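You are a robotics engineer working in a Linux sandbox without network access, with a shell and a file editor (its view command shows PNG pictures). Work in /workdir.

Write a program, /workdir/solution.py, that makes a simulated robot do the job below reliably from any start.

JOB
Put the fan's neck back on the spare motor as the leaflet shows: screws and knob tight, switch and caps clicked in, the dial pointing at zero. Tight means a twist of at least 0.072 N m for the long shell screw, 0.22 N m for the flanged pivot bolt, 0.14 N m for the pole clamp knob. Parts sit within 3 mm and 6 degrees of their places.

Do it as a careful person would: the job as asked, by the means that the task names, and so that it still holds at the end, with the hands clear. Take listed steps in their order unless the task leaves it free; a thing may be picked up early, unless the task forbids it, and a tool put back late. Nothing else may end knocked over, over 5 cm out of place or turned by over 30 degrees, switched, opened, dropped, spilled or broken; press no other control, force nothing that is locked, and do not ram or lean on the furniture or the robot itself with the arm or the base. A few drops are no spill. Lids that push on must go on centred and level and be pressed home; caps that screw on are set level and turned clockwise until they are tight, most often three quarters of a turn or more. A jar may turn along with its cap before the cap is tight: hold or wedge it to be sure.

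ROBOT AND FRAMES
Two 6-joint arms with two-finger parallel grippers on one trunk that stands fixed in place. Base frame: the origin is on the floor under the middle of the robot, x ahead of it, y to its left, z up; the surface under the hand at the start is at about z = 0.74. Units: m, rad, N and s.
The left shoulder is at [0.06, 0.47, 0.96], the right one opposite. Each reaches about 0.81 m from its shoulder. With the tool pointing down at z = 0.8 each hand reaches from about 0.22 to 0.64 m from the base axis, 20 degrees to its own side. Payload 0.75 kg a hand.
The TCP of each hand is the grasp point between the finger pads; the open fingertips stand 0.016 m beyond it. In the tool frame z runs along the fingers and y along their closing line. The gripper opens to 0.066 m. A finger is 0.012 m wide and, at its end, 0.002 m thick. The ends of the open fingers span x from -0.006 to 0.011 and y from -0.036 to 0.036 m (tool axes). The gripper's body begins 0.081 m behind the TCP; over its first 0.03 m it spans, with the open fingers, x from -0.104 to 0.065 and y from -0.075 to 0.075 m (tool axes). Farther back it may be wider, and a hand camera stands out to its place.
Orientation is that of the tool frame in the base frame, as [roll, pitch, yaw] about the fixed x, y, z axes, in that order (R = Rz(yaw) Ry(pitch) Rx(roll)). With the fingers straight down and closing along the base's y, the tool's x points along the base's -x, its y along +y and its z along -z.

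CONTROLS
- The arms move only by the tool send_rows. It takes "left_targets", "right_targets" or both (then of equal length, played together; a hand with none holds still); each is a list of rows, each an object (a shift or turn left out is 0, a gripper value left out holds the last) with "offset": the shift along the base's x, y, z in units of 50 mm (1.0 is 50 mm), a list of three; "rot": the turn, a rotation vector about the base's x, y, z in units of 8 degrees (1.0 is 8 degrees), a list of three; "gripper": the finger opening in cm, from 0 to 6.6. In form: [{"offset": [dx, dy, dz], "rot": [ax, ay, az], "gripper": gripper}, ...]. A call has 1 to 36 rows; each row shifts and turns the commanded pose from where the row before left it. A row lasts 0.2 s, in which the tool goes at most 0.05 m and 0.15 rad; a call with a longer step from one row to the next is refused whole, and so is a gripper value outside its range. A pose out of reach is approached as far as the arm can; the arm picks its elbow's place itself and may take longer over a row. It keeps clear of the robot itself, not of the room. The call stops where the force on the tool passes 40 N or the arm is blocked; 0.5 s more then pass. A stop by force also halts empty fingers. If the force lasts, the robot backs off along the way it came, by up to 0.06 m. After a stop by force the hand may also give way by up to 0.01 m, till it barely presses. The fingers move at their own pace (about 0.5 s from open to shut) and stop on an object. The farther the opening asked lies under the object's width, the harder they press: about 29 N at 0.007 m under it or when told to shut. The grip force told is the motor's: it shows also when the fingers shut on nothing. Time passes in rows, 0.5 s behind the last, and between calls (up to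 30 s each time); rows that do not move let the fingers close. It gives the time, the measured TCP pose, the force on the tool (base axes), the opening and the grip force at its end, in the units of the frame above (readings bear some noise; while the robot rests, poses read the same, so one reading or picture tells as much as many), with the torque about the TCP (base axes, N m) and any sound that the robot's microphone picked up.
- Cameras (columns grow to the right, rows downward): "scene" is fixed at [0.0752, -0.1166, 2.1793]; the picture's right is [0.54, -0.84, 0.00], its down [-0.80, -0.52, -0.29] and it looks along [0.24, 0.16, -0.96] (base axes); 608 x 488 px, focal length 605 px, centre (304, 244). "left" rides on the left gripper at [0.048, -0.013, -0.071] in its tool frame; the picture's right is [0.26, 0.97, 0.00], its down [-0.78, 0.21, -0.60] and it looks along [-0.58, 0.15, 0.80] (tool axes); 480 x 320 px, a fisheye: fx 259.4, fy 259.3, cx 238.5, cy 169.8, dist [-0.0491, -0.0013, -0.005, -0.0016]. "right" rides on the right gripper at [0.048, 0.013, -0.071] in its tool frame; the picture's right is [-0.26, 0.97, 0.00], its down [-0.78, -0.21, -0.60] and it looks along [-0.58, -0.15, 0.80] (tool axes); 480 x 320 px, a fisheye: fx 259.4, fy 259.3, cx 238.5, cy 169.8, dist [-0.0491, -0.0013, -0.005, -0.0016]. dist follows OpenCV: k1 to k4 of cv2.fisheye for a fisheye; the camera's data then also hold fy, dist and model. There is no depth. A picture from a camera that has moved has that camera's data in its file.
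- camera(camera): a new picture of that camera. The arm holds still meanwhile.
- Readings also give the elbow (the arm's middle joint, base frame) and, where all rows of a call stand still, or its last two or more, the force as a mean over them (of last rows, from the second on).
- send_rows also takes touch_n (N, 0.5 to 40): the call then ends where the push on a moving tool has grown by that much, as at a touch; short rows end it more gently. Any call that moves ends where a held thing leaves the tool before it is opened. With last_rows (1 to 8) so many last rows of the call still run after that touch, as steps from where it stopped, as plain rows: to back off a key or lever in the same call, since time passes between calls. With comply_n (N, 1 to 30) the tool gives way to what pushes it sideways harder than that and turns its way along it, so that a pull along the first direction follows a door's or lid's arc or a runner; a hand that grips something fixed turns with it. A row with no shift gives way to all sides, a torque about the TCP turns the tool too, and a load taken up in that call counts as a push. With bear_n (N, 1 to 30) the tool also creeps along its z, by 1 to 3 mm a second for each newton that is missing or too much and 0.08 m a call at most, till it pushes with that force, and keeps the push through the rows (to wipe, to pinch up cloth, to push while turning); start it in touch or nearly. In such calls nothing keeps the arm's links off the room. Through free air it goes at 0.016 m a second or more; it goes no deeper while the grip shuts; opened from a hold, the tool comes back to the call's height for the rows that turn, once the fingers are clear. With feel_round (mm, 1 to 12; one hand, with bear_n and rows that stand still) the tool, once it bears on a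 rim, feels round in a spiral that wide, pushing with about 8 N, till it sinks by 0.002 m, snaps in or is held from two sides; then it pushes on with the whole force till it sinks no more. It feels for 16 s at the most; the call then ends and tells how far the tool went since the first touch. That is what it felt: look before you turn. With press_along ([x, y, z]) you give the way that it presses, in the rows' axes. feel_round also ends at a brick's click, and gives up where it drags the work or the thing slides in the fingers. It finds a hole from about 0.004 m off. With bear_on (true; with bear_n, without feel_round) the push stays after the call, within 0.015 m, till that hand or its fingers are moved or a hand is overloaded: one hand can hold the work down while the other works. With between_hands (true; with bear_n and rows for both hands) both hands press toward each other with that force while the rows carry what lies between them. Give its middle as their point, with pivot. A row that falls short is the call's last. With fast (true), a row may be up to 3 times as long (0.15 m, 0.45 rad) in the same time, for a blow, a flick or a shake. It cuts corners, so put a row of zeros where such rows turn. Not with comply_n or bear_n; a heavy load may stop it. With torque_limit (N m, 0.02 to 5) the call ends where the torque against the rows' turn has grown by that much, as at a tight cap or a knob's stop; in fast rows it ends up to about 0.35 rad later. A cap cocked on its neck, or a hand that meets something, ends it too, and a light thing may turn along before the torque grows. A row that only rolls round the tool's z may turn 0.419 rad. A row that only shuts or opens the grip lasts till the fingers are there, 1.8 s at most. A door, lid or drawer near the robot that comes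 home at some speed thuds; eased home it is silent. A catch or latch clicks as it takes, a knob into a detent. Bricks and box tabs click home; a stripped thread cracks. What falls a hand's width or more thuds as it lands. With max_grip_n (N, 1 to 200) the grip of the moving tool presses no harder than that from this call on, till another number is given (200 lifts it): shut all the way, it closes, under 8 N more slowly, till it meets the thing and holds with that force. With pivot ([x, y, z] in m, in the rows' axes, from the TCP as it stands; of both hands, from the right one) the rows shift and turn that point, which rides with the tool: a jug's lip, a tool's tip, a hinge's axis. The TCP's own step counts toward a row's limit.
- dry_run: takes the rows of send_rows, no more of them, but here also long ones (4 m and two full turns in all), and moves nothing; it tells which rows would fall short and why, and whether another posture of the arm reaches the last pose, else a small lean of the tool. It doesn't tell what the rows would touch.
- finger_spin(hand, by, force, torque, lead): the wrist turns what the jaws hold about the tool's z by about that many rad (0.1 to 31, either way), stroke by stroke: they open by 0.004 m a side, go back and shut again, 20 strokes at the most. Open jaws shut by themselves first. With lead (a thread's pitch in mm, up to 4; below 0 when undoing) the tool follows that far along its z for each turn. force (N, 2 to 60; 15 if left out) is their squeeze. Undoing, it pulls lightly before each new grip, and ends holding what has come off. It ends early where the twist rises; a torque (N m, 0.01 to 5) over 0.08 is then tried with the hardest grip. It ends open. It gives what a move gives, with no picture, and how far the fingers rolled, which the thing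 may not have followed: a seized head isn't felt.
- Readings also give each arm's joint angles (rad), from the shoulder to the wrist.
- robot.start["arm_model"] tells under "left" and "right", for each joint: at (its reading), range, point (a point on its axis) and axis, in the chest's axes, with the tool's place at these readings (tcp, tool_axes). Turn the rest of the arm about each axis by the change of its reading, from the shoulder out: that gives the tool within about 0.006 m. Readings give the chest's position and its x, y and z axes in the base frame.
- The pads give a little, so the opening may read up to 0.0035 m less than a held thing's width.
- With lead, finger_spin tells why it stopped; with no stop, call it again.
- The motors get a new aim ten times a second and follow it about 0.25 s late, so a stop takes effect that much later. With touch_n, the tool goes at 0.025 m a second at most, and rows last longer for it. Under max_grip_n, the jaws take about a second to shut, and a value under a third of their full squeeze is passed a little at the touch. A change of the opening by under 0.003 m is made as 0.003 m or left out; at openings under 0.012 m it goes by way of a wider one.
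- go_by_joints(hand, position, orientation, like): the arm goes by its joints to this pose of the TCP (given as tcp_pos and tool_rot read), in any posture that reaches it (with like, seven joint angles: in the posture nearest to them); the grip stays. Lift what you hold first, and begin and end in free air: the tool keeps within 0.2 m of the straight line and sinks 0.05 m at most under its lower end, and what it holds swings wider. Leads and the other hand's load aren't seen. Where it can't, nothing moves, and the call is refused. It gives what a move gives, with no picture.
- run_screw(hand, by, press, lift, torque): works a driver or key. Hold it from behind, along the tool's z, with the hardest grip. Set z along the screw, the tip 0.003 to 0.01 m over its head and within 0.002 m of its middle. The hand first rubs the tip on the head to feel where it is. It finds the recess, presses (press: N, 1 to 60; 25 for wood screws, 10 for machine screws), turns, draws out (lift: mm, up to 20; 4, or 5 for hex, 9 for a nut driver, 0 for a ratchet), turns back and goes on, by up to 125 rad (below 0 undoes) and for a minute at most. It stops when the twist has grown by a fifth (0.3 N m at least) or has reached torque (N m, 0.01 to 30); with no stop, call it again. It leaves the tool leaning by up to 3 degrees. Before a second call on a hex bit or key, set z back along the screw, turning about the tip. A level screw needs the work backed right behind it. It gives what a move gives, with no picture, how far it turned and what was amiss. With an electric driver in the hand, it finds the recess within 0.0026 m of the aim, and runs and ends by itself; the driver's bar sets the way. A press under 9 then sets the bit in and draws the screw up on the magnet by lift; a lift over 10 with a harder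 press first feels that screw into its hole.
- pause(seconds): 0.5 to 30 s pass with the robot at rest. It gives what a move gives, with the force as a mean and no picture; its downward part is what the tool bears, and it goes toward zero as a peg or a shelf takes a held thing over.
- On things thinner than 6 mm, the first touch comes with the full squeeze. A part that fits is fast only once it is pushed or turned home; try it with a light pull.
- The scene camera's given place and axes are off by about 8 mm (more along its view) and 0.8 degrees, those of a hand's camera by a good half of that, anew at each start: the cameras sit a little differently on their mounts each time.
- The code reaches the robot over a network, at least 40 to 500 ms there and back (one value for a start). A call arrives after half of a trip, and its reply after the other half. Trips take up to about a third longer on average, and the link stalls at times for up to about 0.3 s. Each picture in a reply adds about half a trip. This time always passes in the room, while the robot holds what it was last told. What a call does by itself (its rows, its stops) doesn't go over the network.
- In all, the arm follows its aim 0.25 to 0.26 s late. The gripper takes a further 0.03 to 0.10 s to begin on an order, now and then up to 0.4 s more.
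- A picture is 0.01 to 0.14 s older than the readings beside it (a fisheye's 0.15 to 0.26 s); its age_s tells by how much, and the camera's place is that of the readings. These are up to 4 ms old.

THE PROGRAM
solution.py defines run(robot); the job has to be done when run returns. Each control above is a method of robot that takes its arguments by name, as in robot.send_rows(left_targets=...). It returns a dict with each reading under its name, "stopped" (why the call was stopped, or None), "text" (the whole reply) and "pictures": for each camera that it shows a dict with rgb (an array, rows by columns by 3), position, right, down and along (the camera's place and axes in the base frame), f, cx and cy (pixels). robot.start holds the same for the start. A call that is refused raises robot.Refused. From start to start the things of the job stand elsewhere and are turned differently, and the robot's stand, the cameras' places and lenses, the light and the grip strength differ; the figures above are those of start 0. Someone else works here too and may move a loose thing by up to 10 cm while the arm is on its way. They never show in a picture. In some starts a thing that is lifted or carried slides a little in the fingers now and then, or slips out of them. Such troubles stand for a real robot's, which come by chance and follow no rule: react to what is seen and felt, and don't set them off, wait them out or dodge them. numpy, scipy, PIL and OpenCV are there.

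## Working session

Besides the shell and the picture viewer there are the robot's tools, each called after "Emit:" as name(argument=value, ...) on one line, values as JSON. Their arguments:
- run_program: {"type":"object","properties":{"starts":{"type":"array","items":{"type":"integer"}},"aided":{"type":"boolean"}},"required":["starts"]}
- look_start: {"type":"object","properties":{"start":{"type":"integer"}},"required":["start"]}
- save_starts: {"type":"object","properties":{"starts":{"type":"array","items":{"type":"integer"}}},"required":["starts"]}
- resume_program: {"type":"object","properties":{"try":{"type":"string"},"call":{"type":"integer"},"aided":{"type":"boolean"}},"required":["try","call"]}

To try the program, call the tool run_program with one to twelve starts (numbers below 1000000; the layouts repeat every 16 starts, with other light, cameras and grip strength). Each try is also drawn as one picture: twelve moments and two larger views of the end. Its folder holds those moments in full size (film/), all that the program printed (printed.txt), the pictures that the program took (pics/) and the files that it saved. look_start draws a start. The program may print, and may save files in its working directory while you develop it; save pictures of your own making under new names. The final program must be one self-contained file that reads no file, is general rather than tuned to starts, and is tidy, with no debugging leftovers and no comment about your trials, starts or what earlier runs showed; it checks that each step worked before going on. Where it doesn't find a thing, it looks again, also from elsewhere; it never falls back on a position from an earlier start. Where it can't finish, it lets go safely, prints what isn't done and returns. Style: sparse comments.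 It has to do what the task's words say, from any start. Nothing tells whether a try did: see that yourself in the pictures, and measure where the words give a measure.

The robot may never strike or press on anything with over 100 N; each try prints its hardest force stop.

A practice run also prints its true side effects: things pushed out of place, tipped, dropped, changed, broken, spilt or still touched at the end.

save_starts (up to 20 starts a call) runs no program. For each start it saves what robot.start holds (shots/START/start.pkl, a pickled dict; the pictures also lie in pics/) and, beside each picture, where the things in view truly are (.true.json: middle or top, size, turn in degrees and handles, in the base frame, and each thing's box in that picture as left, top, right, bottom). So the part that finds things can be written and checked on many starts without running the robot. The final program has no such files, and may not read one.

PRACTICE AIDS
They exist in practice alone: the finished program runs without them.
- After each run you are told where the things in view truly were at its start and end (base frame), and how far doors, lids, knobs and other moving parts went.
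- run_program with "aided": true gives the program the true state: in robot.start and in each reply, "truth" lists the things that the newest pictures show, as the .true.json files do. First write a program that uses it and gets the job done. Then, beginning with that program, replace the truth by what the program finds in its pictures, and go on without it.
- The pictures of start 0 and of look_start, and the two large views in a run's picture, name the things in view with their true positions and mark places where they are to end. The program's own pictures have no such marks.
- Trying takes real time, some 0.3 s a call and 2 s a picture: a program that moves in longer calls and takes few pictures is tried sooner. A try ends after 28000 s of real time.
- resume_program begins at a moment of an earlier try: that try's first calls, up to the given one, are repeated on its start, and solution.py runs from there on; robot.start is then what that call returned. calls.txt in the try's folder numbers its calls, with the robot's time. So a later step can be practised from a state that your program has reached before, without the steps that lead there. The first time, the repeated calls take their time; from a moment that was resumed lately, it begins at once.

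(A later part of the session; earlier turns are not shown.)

```bash
cd /workdir; ls; ls src dev; wc -l src/*
```

```text
cases
dev
pics
runs
shots
solution.py
src
src_031
src_033
src_034
src_035
src_037
src_038
src_040
src_040b
src_041
start0
v
dev:
L
a2.py
a3.py
a4.py
a5.py
a6.py
a7.py
a8.py
aid.py
am.pkl
am.py
am2.py
am3.py
ba.py
base0.py
col0.py
d1.py
e1.py
e2.py
e3.py
e4.py
ed.py
fing.pkl
found
fr.py
g1.py
g10.py
g11.py
g2.py
g3.py
g4.py
g5.py
g6.py
g7.py
g8.py
g9.py
hooks.py
j1.py
j2.py
k1.py
k2.py
k3.py
k4.py
k5.py
k6.py
k7.py
kin0.py
lg.py
lib.py
m_aided.py
m_e5.py
m_hand.py
m_job.py
m_rec.py
m_x.py
mk.py
ov.py
p1.py
p10.py
p11.py
p12.py
p13.py
p14.py
p15.py
p2.py
p3.py
p4.py
p5.py
p6.py
p7.py
p8.py
p9.py
q.py
refit.py
replay.py
s1.py
s10.py
s11.py
s12.py
s2.py
s3.py
s4.py
s5.py
s6.py
s7.py
s8.py
s9.py
sfm.py
smoke.py
smoke2.py
state_5_0.pkl
state_5_11.pkl
state_5_7.pkl
sw.py
t1.py
t2.py
t3.py
t4.py
t5.py
t6.py
t7.py
t8.py
t9.py
tl.py
u1.py
u2.py
u3.py
u4.py
u5.py
vis0.py
w1.py
w2.py
w3.py
w4.py
w5.py
w6.py
x1.py
x2.py
x3.py
x4.py
x5.py
x6.py
x7.py
x8.py
x9.py
y1.py
y10.py
y2.py
y3.py
y4.py
y5.py
y6.py
y7.py
y8.py
y9.py

src:
a_geom.py
b_shapes.py
c_vision.py
d_arm.py
e_parts.py
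f_room.py
g_hands.py
h_search.py
i_driver.py
j_job.py
   307 src/a_geom.py
   196 src/b_shapes.py
   194 src/c_vision.py
   370 src/d_arm.py
   171 src/e_parts.py
   202 src/f_room.py
   295 src/g_hands.py
   340 src/h_search.py
   260 src/i_driver.py
   253 src/j_job.py
  2588 total
```

```bash
cd /workdir; cat src/i_driver.py src/j_job.py
```

```text
# ---------------------------------------------------------------- the screwdriver

COLLAR, HANDLE, SUNK = 109 * MM, 153 * MM, 64 * MM
# The bit's thin end doesn't show in pictures; it lies that far from where it seems, in the left hand's axes.
BIT = np.array([1.7, -0.4, 0]) * MM
# How far the hand rolls to either side, bare and with the screwdriver; its own friction shows as a twist of up to IDLE_TWIST.
SWING, BIT_SWING, IDLE_TWIST = 2.65, 1.7, 0.1


class Driving(Search):
    """The right hand fetches the screwdriver by its collar; the left one, which reaches the neck, takes it from behind."""

    meeting, collar_grip, dropped = None, None, False

    def first_free(self, arm, tools, moves, things, enough=15 * MM):
        """The first of some tool poses that leaves the hand room, also after each of some moves, or else the roomiest."""
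        spare = np.full(len(tools), enough)
        for poses in (tools, *(move(tools) for move in moves)):
            q = arm.joints(poses)
            ok = arm.allows(q) & (arm.stretch(q) < REACH - 12 * MM) & (np.abs(q[:, 5]) < 2.8) & (q[:, 4] > 0.5) & (spare > 0)
            spare[~ok] = -1
            if ok.any():
                spare[ok] = np.minimum(spare[ok], self.clearance(arm, q[ok], 50 * MM, things, arm.load, enough))
        if spare.max() < 0:
            raise Trouble("there is no room to handle the screwdriver")
        return tools[spare.argmax()]

    def clasp(self, arm, T, back, point):
        """Takes the screwdriver at T, coming along the fingers."""
        driver, height = self.driver, apply(inv(self.driver.T) @ T, point)[2]
        self.go(arm, T @ pose(-back * EZ), WIDEST)
        if self.refine(driver, [self.look(arm)], (2, 2, 1), (1.5, 1.5, 5), (3, 2, 1)).score < 0.25:
            raise Trouble("the screwdriver isn't where it was")
        T = pose(apply(driver.T, height * EZ) - apply(T, point)) @ T
        arm.glide(T, 12 * MM, opening=46 * MM)
        arm.trim(T, point)
        arm.grip(0)
        note("gripped", arm, T, point)
        if arm.width < 15 * MM:
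            raise Trouble("the screwdriver isn't in the fingers")
        grasp = inv(arm.tool) @ driver.T
        arm.held, arm.grasp = driver, pose(-apply(grasp, height * EZ) * EY) @ grasp

    def unclasp(self, arm, back):
        arm.grip(46 * MM)
        self.driver.T, arm.held = arm.tool @ arm.grasp, None
        poses = np.array([arm.tool @ pose(-share * back * EZ) for share in (1, 0.85, 0.7, 0.55)])
        arm.glide(poses[arm.allows(arm.joints(poses)).argmax()], 12 * MM)

    def hold_out(self, arm, T):
        self.go(arm, T)
        self.check_grasp(arm, self.look(arm))
        self.driver.T, self.busy = arm.tool @ arm.grasp, self.arms[arm is self.arms[0]]

    def draw_driver(self):
        """Lifts the screwdriver out of its block with the right hand."""
        arm = self.busy = self.arms[1]
        collar = pose(apply(self.driver.T, COLLAR * EZ))
        tools = np.array([collar @ turn(EZ, yaw) @ turn(EY, -tilt) @ turn(EX, 180) @ pose(-PAD)
                          for tilt in (70, 64, 58) for yaw in (98, 90, 82, 10, 0)])
        T = self.first_free(arm, tools, (lambda T: lifted(T, 90 * MM), lambda T: T @ shift(z=-55)), self.things(self.driver), enough=8 * MM)
        self.clasp(arm, T, 55 * MM, PAD)
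        T, self.collar_grip = arm.tool, inv(arm.grasp)
        arm.draw_out(SUNK - 10 * MM, 6 * MM)
        arm.glide(lifted(T, 90 * MM), free=False)
        self.check_grasp(arm, self.look(arm))

    def pass_left(self):
        left, right = self.arms
        held = pose(R=right.tool[:3, :3]) @ pose(-right.grasp[:3, 3])
        tools = np.array([pose([x, y, TABLE + z]) @ turn(EZ, yaw - heading(held[:3, 2])) @ held for z in (0.07, 0.09)
                          for x, y in ((0.28, 0.03), (0.24, 0.02), (0.3, 0.08), (0.22, -0.01)) for yaw in (125, 115, 135)])
        self.hold_out(right, self.first_free(right, tools, (lambda T: T @ shift(z=-55),), self.things()))
        self.meeting = self.driver.T
        tools = self.driver.T @ self.driver.turns @ pose(HANDLE * EZ) @ DOWN
        self.clasp(left, self.first_free(left, tools, (lambda T: T @ shift(z=-85),), self.things(self.driver)), 85 * MM, TIP)
        self.unclasp(right, 55 * MM)
        self.check_grasp(left, self.look(left))

    def pass_right(self):
        left, right = self.arms
        tools = np.array([shift(-d / 3, d) @ self.meeting @ inv(left.grasp) for d in (0, 25, 50, 75, 100)])
        self.hold_out(left, self.first_free(left, tools, (lambda T: T @ shift(z=-70),), self.things()))
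        self.clasp(right, self.driver.T @ self.collar_grip, 55 * MM, PAD)
        self.unclasp(left, 85 * MM)
        self.check_grasp(right, self.look(right))

    def sheathe_driver(self, arm, home):
        """Lowers the screwdriver, held by its collar, into its block."""
        self.go(arm, lifted(home @ inv(arm.grasp), 88 * MM))
        for misses in range(12):
            self.check_grasp(arm, self.look(arm))
            T, tip = pose(1.5 * peck(misses)) @ home @ inv(arm.grasp), arm.grasp[:3, 3]
            arm.glide(lifted(T, SUNK + 3 * MM), 3 * MM)
            arm.trim(lifted(T, SUNK + 3 * MM), tip)
            note("gripped", arm, T, tip)
            self.sink(arm, arm.height(T, tip) - 2 * MM, tip, 7 * MM)
            note("inserted", arm, T, tip)
            if arm.height(T, tip) < SUNK - 20 * MM:
                self.unclasp(arm, 55 * MM)
                self.driver.T = self.bench.T @ DRIVER_HOLE
                return
            arm.glide(lifted(T, SUNK + 12 * MM))
        raise Trouble("the screwdriver doesn't go into its block")

    def wield_driver(self):
        left, right = self.arms
        if left.held is None:
            if right.held is None:
                self.draw_driver()
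            self.pass_left()
        return left

    def stow_driver(self):
        left, right = self.arms
        if left.held is not None:
            self.pass_right()
        if right.held is not None:
            self.sheathe_driver(right, self.bench.T @ DRIVER_HOLE)
            if self.refine(self.driver, [self.look(right)], (2, 2, 1), (1.5, 1.5, 5), (3, 2, 1)).score < 0.25:
                raise Trouble("the screwdriver doesn't stand in its block")
        return True

    def wind(self, arm, point, end, torque, astray=lambda: False):
        """Rolls the hand on in small steps; tells whether it bore a torque with some to spare before the roll's end."""
        twists, goal = [0], 1.4 * torque + IDLE_TWIST
        while arm.q[5] < end - 0.25 * (twists[-1] < 0.7 * goal) and min(twists[-2:]) < goal and not astray():
            arm.roll(np.clip(0.3 * (goal + IDLE_TWIST / 2 - max(twists[-2:])) / goal, 0.03, 0.3) if twists[-1] < goal else 0.01, point)
            twists.append(arm.twist())
        note("stroke", arm, point, np.array(twists) * 100, [arm.torque[2] * 100])
        return min(twists[-2:]) >= goal and not astray()

    def aim_bit(self, arm, key, aside):
        """Looks at the bit and the screw; returns the bit's place on the tool and the pose in which it meets the head."""
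        part, pictures = self.parts[key], self.check_seat(arm, key)
        proud, tip = SEATS[key].thread.proud(part.wound), arm.grasp[:3, 3] + BIT
        part.T = lifted(self.seat_of(key), proud)
        if not SEATS[key].base:
            self.refine(part, pictures, (1, 1, 0.3), 0.1)
        return tip, self.bit_stance(arm, key, tip, aside)

    def bit_stance(self, arm, key, tip, aside=0):
        return self.stance(apply(self.parts[key].T, EZ * SEATS[key].thread.head) + aside, tip, 14 * MM, [arm], -BIT_SWING)[1]

    def press_and_turn(self, arm, key, aside):
        """One stroke of the screwdriver; tells whether the bit sat in the recess and whether the screw is tight."""
        def astray():
            off = apply(arm.tool, tip) - apply(T, tip)
            return norm(off[:2]) > 4 * MM or off[2] < -4.5 * MM or off[2] > -0.4 * MM and arm.q[5] > begun + 1.3

        self.go(arm, lifted(self.bit_stance(arm, key, arm.grasp[:3, 3] + BIT), 12 * MM))
        for _ in range(2):
            tip, T = self.aim_bit(arm, key, aside)
            self.come_down(arm, T, 3.5 * MM, tip, within=0.5 * MM)
            arm.nudge(np.zeros(6), relax=True)
        arm.dip(lifted(T, -5.5 * MM), tip, 2)
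        note("stroke", arm, tip, tip * 1e3)
        begun = arm.q[5]
        tight = self.wind(arm, tip, BIT_SWING + 0.3, SEATS[key].thread.torque, astray)
        engaged = not astray()
        self.parts[key].wound += engaged * (arm.q[5] - begun - 0.4) / (2 * np.pi)
        note("shot", arm, self.parts[key])
        self.draw_bit(arm, tip)
        return engaged, tight

    def drive(self, key):
        """Tightens a screw with the screwdriver, which is taken afresh once it has turned askew in the fingers."""
        part, thread, misses = self.parts[key], SEATS[key].thread, 0
        part.T = lifted(self.seat_of(key), thread.proud(part.wound))
        for _ in range(14 + int(2 * max(thread.turns - part.wound, 0))):
            arm = self.wield_driver()
            if angle(arm.grasp[:3, 2], -EZ) > 7:
                self.pass_right()
                self.pass_left()
            engaged, tight = self.press_and_turn(arm, key, 1.3 * peck(misses))
            misses += not engaged
            if tight:
                self.check_seat(arm, key)
                return True
        raise Trouble(f"the {part.name} doesn't get tight")

    def draw_bit(self, arm, tip):
        """Under a twist the bit wedges in the recess and lifts the work, so it is unwound and wiggled on its way out."""
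        arm.roll(-0.05 - max(arm.twist(), 0) / ROLL_STIFFNESS, tip)
        arm.nudge(np.zeros(6), relax=True)
        arm.rise(3 * MM, tip)
        note("shot", arm, self.driver)
        for by in (0.05, -0.05):
            arm.roll(by, tip)
        arm.rise(10 * MM, tip)

    def pinch_head(self, arm, T, thread, proud):
        """Shuts the fingertips on a fastener's head. They stand on its flange if it has one, which gives them the most of a low head."""
        T = lifted(T, proud if thread.flanged else proud / 2)
        if arm.height(T, TIP) > 9 * MM or angle(arm.tool[:3, 2], T[:3, 2]) > 3:
            self.come_down(arm, T, (1 + 3 * thread.flanged) * MM, TIP, thread.opening, 1.5 * MM)
        if thread.flanged:
            arm.settle(T, TIP, 1.1 * MM)
            arm.dip(lifted(T, -2 * MM), TIP, 2)
        else:
            arm.settle(T, TIP, 1.1 * MM, 0.6 * MM + 0.1 * proud)
            arm.nudge(np.zeros(6), relax=True)
        arm.grip(0)
        note("stroke", arm, TIP)
        return arm.width > EMPTY

    def unhook(self, arm, T, thread):
        """Stirs a screw that has caught on the rim of its thread, till it sinks out of the fingers' reach."""
        for tries in range(10):
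            if not self.pinch_head(arm, pose(peck(2 * tries) / 2 + EZ * (thread.proud(0) + 4 * MM)) @ T, thread, 0):
                break
            with contextlib.suppress(Trouble):
                arm.roll(SWING)
            arm.grip(thread.opening)
            arm.roll(arm.joints(T)[5] - arm.q[5])
        arm.grip(thread.opening)

    def turn_head(self, arm, part, thread):
        """One stroke of the fingers, which may slip off; tells whether a screw is about snug, or a knob tight."""
        begun, left, tight = arm.q[5], 2 * np.pi * (thread.turns - 0.2 - part.wound), False
        with contextlib.suppress(Trouble):
            if thread.head or left > 2 * SWING:
                arm.roll(np.clip(left, 0.1, 2 * SWING))
            else:
                tight = self.wind(arm, TIP, SWING + 0.1, 1.15 * thread.torque)
        part.wound += (arm.q[5] - begun) / (2 * np.pi)
        return part.wound > thread.turns - 0.4 if thread.head else tight

    def twirl(self, key):
        """Runs a fastener in with the fingers. What they leave of a screw's turns falls to the screwdriver."""
        part, thread, empty = self.parts[key], SEATS[key].thread, 0
        note("snapshot", "turn_" + key)
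        arm, T = self.stance(apply(self.seat_of(key), EZ * thread.level), hover=22 * MM, roll=-SWING)
        self.go(arm, lifted(T, 22 * MM), thread.opening)
        self.check_seat(arm, key)
        part.T = self.seat_of(key)
        T = pose(apply(part.T, EZ * thread.level) - apply(T, TIP)) @ T
        if part.slender:
            self.unhook(arm, T, thread)
        for strokes_left in range(19, -1, -1):
            felt = self.pinch_head(arm, lifted(T, -empty * MM), thread, thread.proud(part.wound))
            empty = 0 if felt else empty + 1
            done = felt and self.turn_head(arm, part, thread)
            if done or empty > 3 or not strokes_left:
                break
            arm.grip(thread.opening)
            if thread.flanged:
                arm.rise(4 * MM, TIP)
            if felt:
                arm.roll(arm.joints(T)[5] - arm.q[5])
        arm.nudge(np.zeros(6), relax=True)
        self.withdraw(arm)
        if not (part.wound or thread.flanged and self.seated(arm, key)):
            part.T, part.fitted = None, False
            raise Trouble(f"the {part.name} isn't in its hole")
        if not (done or thread.head):
            raise Trouble(f"the {part.name} doesn't get tight")
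        return True


# ---------------------------------------------------------------- the job

PUSH = 32
TIGHTENED_AFTER = dict(screw2=("screw1", "screw2"), bolt=("bolt",))


class Job(Driving):
    def insert(self, arm, key, goal):
        """Sets the held part into its seat, feeling round for it where it doesn't go in; tells whether it did."""
        part, seat = arm.held, SEATS[key]
        spin = max(part.turns, key=lambda spin: np.trace(inv(goal) @ self.seat_of(key) @ spin))
        self.go(arm, self.hover(arm, goal @ inv(arm.grasp), arm.width, seat.entry - seat.drop + 18 * MM))
        arm.clicked = False
        for _ in range(12):
            self.check_seat(arm, key)
            goal = self.placing(arm, pose(peck(part.misses) + EZ * seat.drop) @ self.seat_of(key) @ spin[None], seat.lead)
            if goal is None:
                break
            T, lead = lifted(goal, -seat.drop) @ inv(arm.grasp), apply(arm.grasp, seat.lead)
            self.come_down(arm, lifted(T, seat.entry), 4 * MM, lead)
            note("picture", arm)
            arm.dip(lifted(T, seat.entry - 2.5 * MM), lead, 2)
            self.sink(arm, arm.height(T, lead) - (seat.drop or -1.5 * MM), lead)
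            note("inserted", arm, T, lead)
            if arm.clicked or arm.height(T, lead) < seat.inside:
                if seat.push:
                    self.press(arm, PUSH, lead)
                    note("inserted", arm, T, lead)
                if seat.shallow and not arm.clicked:
                    break
                self.withdraw(arm)
                part.T, part.wound = self.seat_of(key) @ spin, 0
                return True
            part.misses += 1
            arm.glide(lifted(T, seat.entry + (8 + 6 * part.slender) * MM))
        arm.glide(self.hover(arm, arm.tool, arm.width, 10 * MM))
        return False

    def press_home(self, key):
        """Presses on a part's top with the fingertips; tells whether it clicked."""
        height, opening = SEATS[key].push
        arm, T = self.stance(apply(self.seat_of(key), EZ * height))
        self.go(arm, self.hover(arm, T, opening), opening)
        self.come_down(arm, T, 8 * MM, TIP, within=1 * MM)
        arm.clicked = False
        self.sink(arm, 10 * MM, TIP)
        self.press(arm, PUSH, TIP)
        note("inserted", arm, T, TIP)
        self.withdraw(arm)
        return arm.clicked

    def astray(self, part, T, pictures, guesses):
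        """The best fit of a part that may be off a pose; the more guesses, the farther off it is sought."""
        middle, size = apply(T, part.shape.middle), part.shape.radius / 12
        starts = [T, *(pose(size * (d[:3] * [1, 1, 0.5] + EZ)) @ about(middle, d[3:] * 10 * DEG) @ T for d in DRAWS[1:guesses])]
        fits = [Fit(part.shape, start, part.doubt(start, 3, 6), pictures, self.things(part), (3, 2, 1)) for start in starts]
        return max(fits, key=lambda fit: fit.score * fit.count ** 0.3)

    def seated(self, arm, key):
        """Looks whether a part sits in its place, in doubt from other sides too; if not, its pose is what the pictures show."""
        part, seat, pictures = self.parts[key], SEATS[key], [self.look(arm)]
        T = lifted(part.T, seat.thread.proud(part.wound) if seat.thread else 0)
        for again, least in ((True, 0.3), (False, 0.2)):
            home = Fit(part.shape, T, part.doubt(T, (0.6, 0.6, 0.6 + 2 * bool(seat.thread)), 1), pictures, self.things(part), (3, 2, 1))
            astray = self.astray(part, T, pictures, 1 if again or seat.thread else 24)
            note("refine", part, pictures, home)
            note("refine", part, pictures, astray)
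            near = norm(apply(astray.T - T, part.shape.middle)) < 2.5 * MM and angle(astray.T[:3, 2], T[:3, 2]) < 5
            good = home.score > max(least, 0.75 * astray.score) or near and astray.score > least
            if good or not again:
                part.T = home.T if good else astray.T
                part.sure = astray.score > 0.35 and (part.shape.radius > 28 * MM or not part.fumbles)
                return good
            top = np.r_[apply(T, part.shape.middle)[:2], apply(T, part.points)[:, 2].max() + 15 * MM]
            pictures += self.tour(top[None], np.ones(1), 2, 0.12)

    def confirm(self, arm, key):
        self.parts[key].fitted = self.seated(arm, key) and (not SEATS[key].push or self.press_home(key))
        return self.parts[key].fitted

    def seats(self, key):
        return lifted(self.seat_of(key), SEATS[key].drop) @ self.parts[key].turns

    def advance(self, key):
        """Moves a part one leg toward its seat; tells whether it is in there now."""
        part, seat = self.parts[key], SEATS[key]
        if part.fitted:
            return True
        if part.T is None:
            self.regain(part)
        take, stops = self.route(part, self.seats(key))
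        note("route", part, take, stops)
        if not np.isfinite(take.cost):
            return self.make_room(key)
        if not self.take(part, take):
            return False
        goal = None if stops else self.placing(take.arm, self.seats(key), seat.lead)
        if goal is None or not self.insert(take.arm, key, goal):
            self.set_down(take.arm, stops or self.stops(part, self.seats(key), self.things()))
            if goal is not None and part.mistaken:
                self.regain(part)
            return False
        part.fitted = take.arm.clicked
        return part.fitted or self.confirm(take.arm, key)

    def move_aside(self, key, obstacles=()):
        part = self.parts[key]
        take = self.snatch(part, self.things(part))
        note("route", part, take, True)
        if not np.isfinite(take.cost):
            return self.make_room(key)
        things = [*self.things(), *obstacles]
        if not self.take(part, take):
            return False
        poses, there, _ = self.stops(part, part.T[None], things, (0.3, 0.38, -0.25))
        self.set_down(take.arm, (poses, there, 3 * (poses[:, 0, 2, 2] != part.stays[0][2, 2])))
        return True

    def make_room(self, key):
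        """Moves the loose part aside that lies nearest to one which can't be taken."""
        part = self.parts[key]
        gaps = {k: self.distance(apply(part.T, part.points), [(p.shape, p.T)]).min() for k, p in self.parts.items()
                if p is not part and p.T is not None and not p.fitted and k not in SCREW_HOLES}
        for other in sorted(gaps, key=gaps.get):
            if gaps[other] < FAR and np.isfinite(self.snatch(self.parts[other], self.things(self.parts[other])).cost):
                self.persist(other, self.move_aside)
                return False
        raise Trouble(f"there is no way to take the {part.name}")

    def clear_cradle(self):
        """Moves the parts aside that the shells would come to stand over."""
        lower = self.seat_of("lower")
        shells = [(self.parts["lower"].shape, lower), (self.parts["upper"].shape, lower @ SEATS["upper"].T)]
        fixed = self.things(*self.parts.values())
        for key, part in self.parts.items():
            if part.T is None or part.fitted or key in ("lower", *SCREW_HOLES):
                continue
            if self.distance(apply(part.T, part.points), shells, 0.13).min() < 0.12:
                later = self.snatch(part, fixed + shells[:1 + (SEATS[key].base != "lower")], 4)
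                if later.cost > self.snatch(part, fixed, 4).cost + 2:
                    self.persist(key, functools.partial(self.move_aside, obstacles=shells))

    def free_hand(self, arm, seats):
        """Sets down what a hand still holds after a mishap, unless it may have caught hold of something else; tells whether it did."""
        if arm.held is not None:
            arm.grip(0)
            alone = self.distance(apply(arm.tool, TIP), self.things()) > 12 * MM
            if arm.width > EMPTY and (alone or abs(arm.width - arm.span) < 2.5 * MM):
                arm.glide(self.hover(arm, arm.tool, arm.width, 10 * MM))
                self.check_grasp(arm, self.look(arm))
                self.set_down(arm, self.stops(arm.held, seats, self.things()))
                return True
        self.withdraw(arm)
        return False

    def retrieve_driver(self):
        """Finds the dropped screwdriver and stands it in its block again."""
        driver, homes = self.driver, self.bench.T @ DRIVER_HOLE @ self.driver.turns
        for arm in self.arms:
            if arm.held is not None or arm is self.busy:
                self.free_hand(arm, homes)
        self.regain(driver)
        for _ in range(5):
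            if angle(driver.T[:3, 2], EZ) < 15:
                self.dropped = False
                return
            take, stops = self.route(driver, homes)
            note("route", driver, take, stops)
            if np.isfinite(take.cost) and self.take(driver, take):
                goal = None if stops else self.placing(take.arm, homes, EZ * COLLAR)
                if goal is None:
                    self.set_down(take.arm, stops or self.stops(driver, homes, self.things()))
                else:
                    self.sheathe_driver(take.arm, driver.facing(homes[0], goal))
        raise Trouble("the screwdriver has dropped")

    def recover(self, key):
        """Frees the hands after a mishap, and finds the part again."""
        part, arm = self.parts[key], self.busy
        holders = [arm for arm in self.arms if arm.held is self.driver]
        self.dropped |= bool(holders) and all(arm.width < EMPTY for arm in holders)
        if self.dropped:
            return self.retrieve_driver()
        if holders:
            if holders == [arm]:
                arm.rise(12 * MM)
            return
        if self.free_hand(arm, self.seats(key)) or part.fitted:
            return
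        part.sure, seat = False, self.seat_of(key)
        if part.T is not None and norm(apply(part.T - seat, part.shape.middle)[:2]) < max(8 * MM, part.shape.radius / 3):
            part.T = max(seat @ part.turns, key=lambda T: np.trace(inv(T) @ part.T))
            self.confirm(arm, key)
        if not (part.fitted or part.sure):
            self.regain(part)

    def persist(self, key, step):
        """Repeats a step till it tells that it is done, recovering from mishaps between."""
        mishaps, troubled = [], False
        note("key", key)
        for _ in range(12):
            try:
                if troubled:
                    self.recover(key)
                troubled = False
                if step(key):
                    return
            except (Trouble, self.robot.Refused) as trouble:
                note("TROUBLE", trouble)
                mishaps.append(trouble)
                troubled = True
                if len(mishaps) > 4:
                    break
        raise Trouble(mishaps[-1] if mishaps else f"the {self.parts[key].name} doesn't go into its place")

    def mount(self, key):
        return self.advance(key) and (not SEATS[key].thread or self.twirl(key))

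    def fit_part(self, key):
        if key == "lower":
            self.clear_cradle()
        self.persist(key, self.mount)
        for fastener in TIGHTENED_AFTER.get(key, ()):
            note("snapshot", "drive_" + fastener)
            self.persist(fastener, self.drive)
        self.persist(key, lambda _: self.stow_driver())

    def clear_hands(self):
        """Puts away whatever the hands hold, and takes them clear of the work."""
        with contextlib.suppress(Trouble, self.robot.Refused):
            self.stow_driver()
        for arm in sorted(self.arms, key=lambda arm: arm is not self.busy):
            self.busy = arm
            with contextlib.suppress(Trouble, self.robot.Refused):
                if arm.held is not None:
                    self.set_down(arm, self.stops(arm.held, arm.held.T[None], self.things()))
            with contextlib.suppress(Trouble, self.robot.Refused):
                self.park(arm)


def run(robot):
    job, steps = Job(robot), list(SEATS)
    try:
        job.survey()
        while steps:
            job.fit_part(steps[0])
            steps.pop(0)
        print("The neck is on the motor.")
    except (Trouble, robot.Refused) as trouble:
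        print(f"Stopped: {trouble}. Not done: {', '.join(job.parts[key].name for key in steps)}.")
    job.clear_hands()
```

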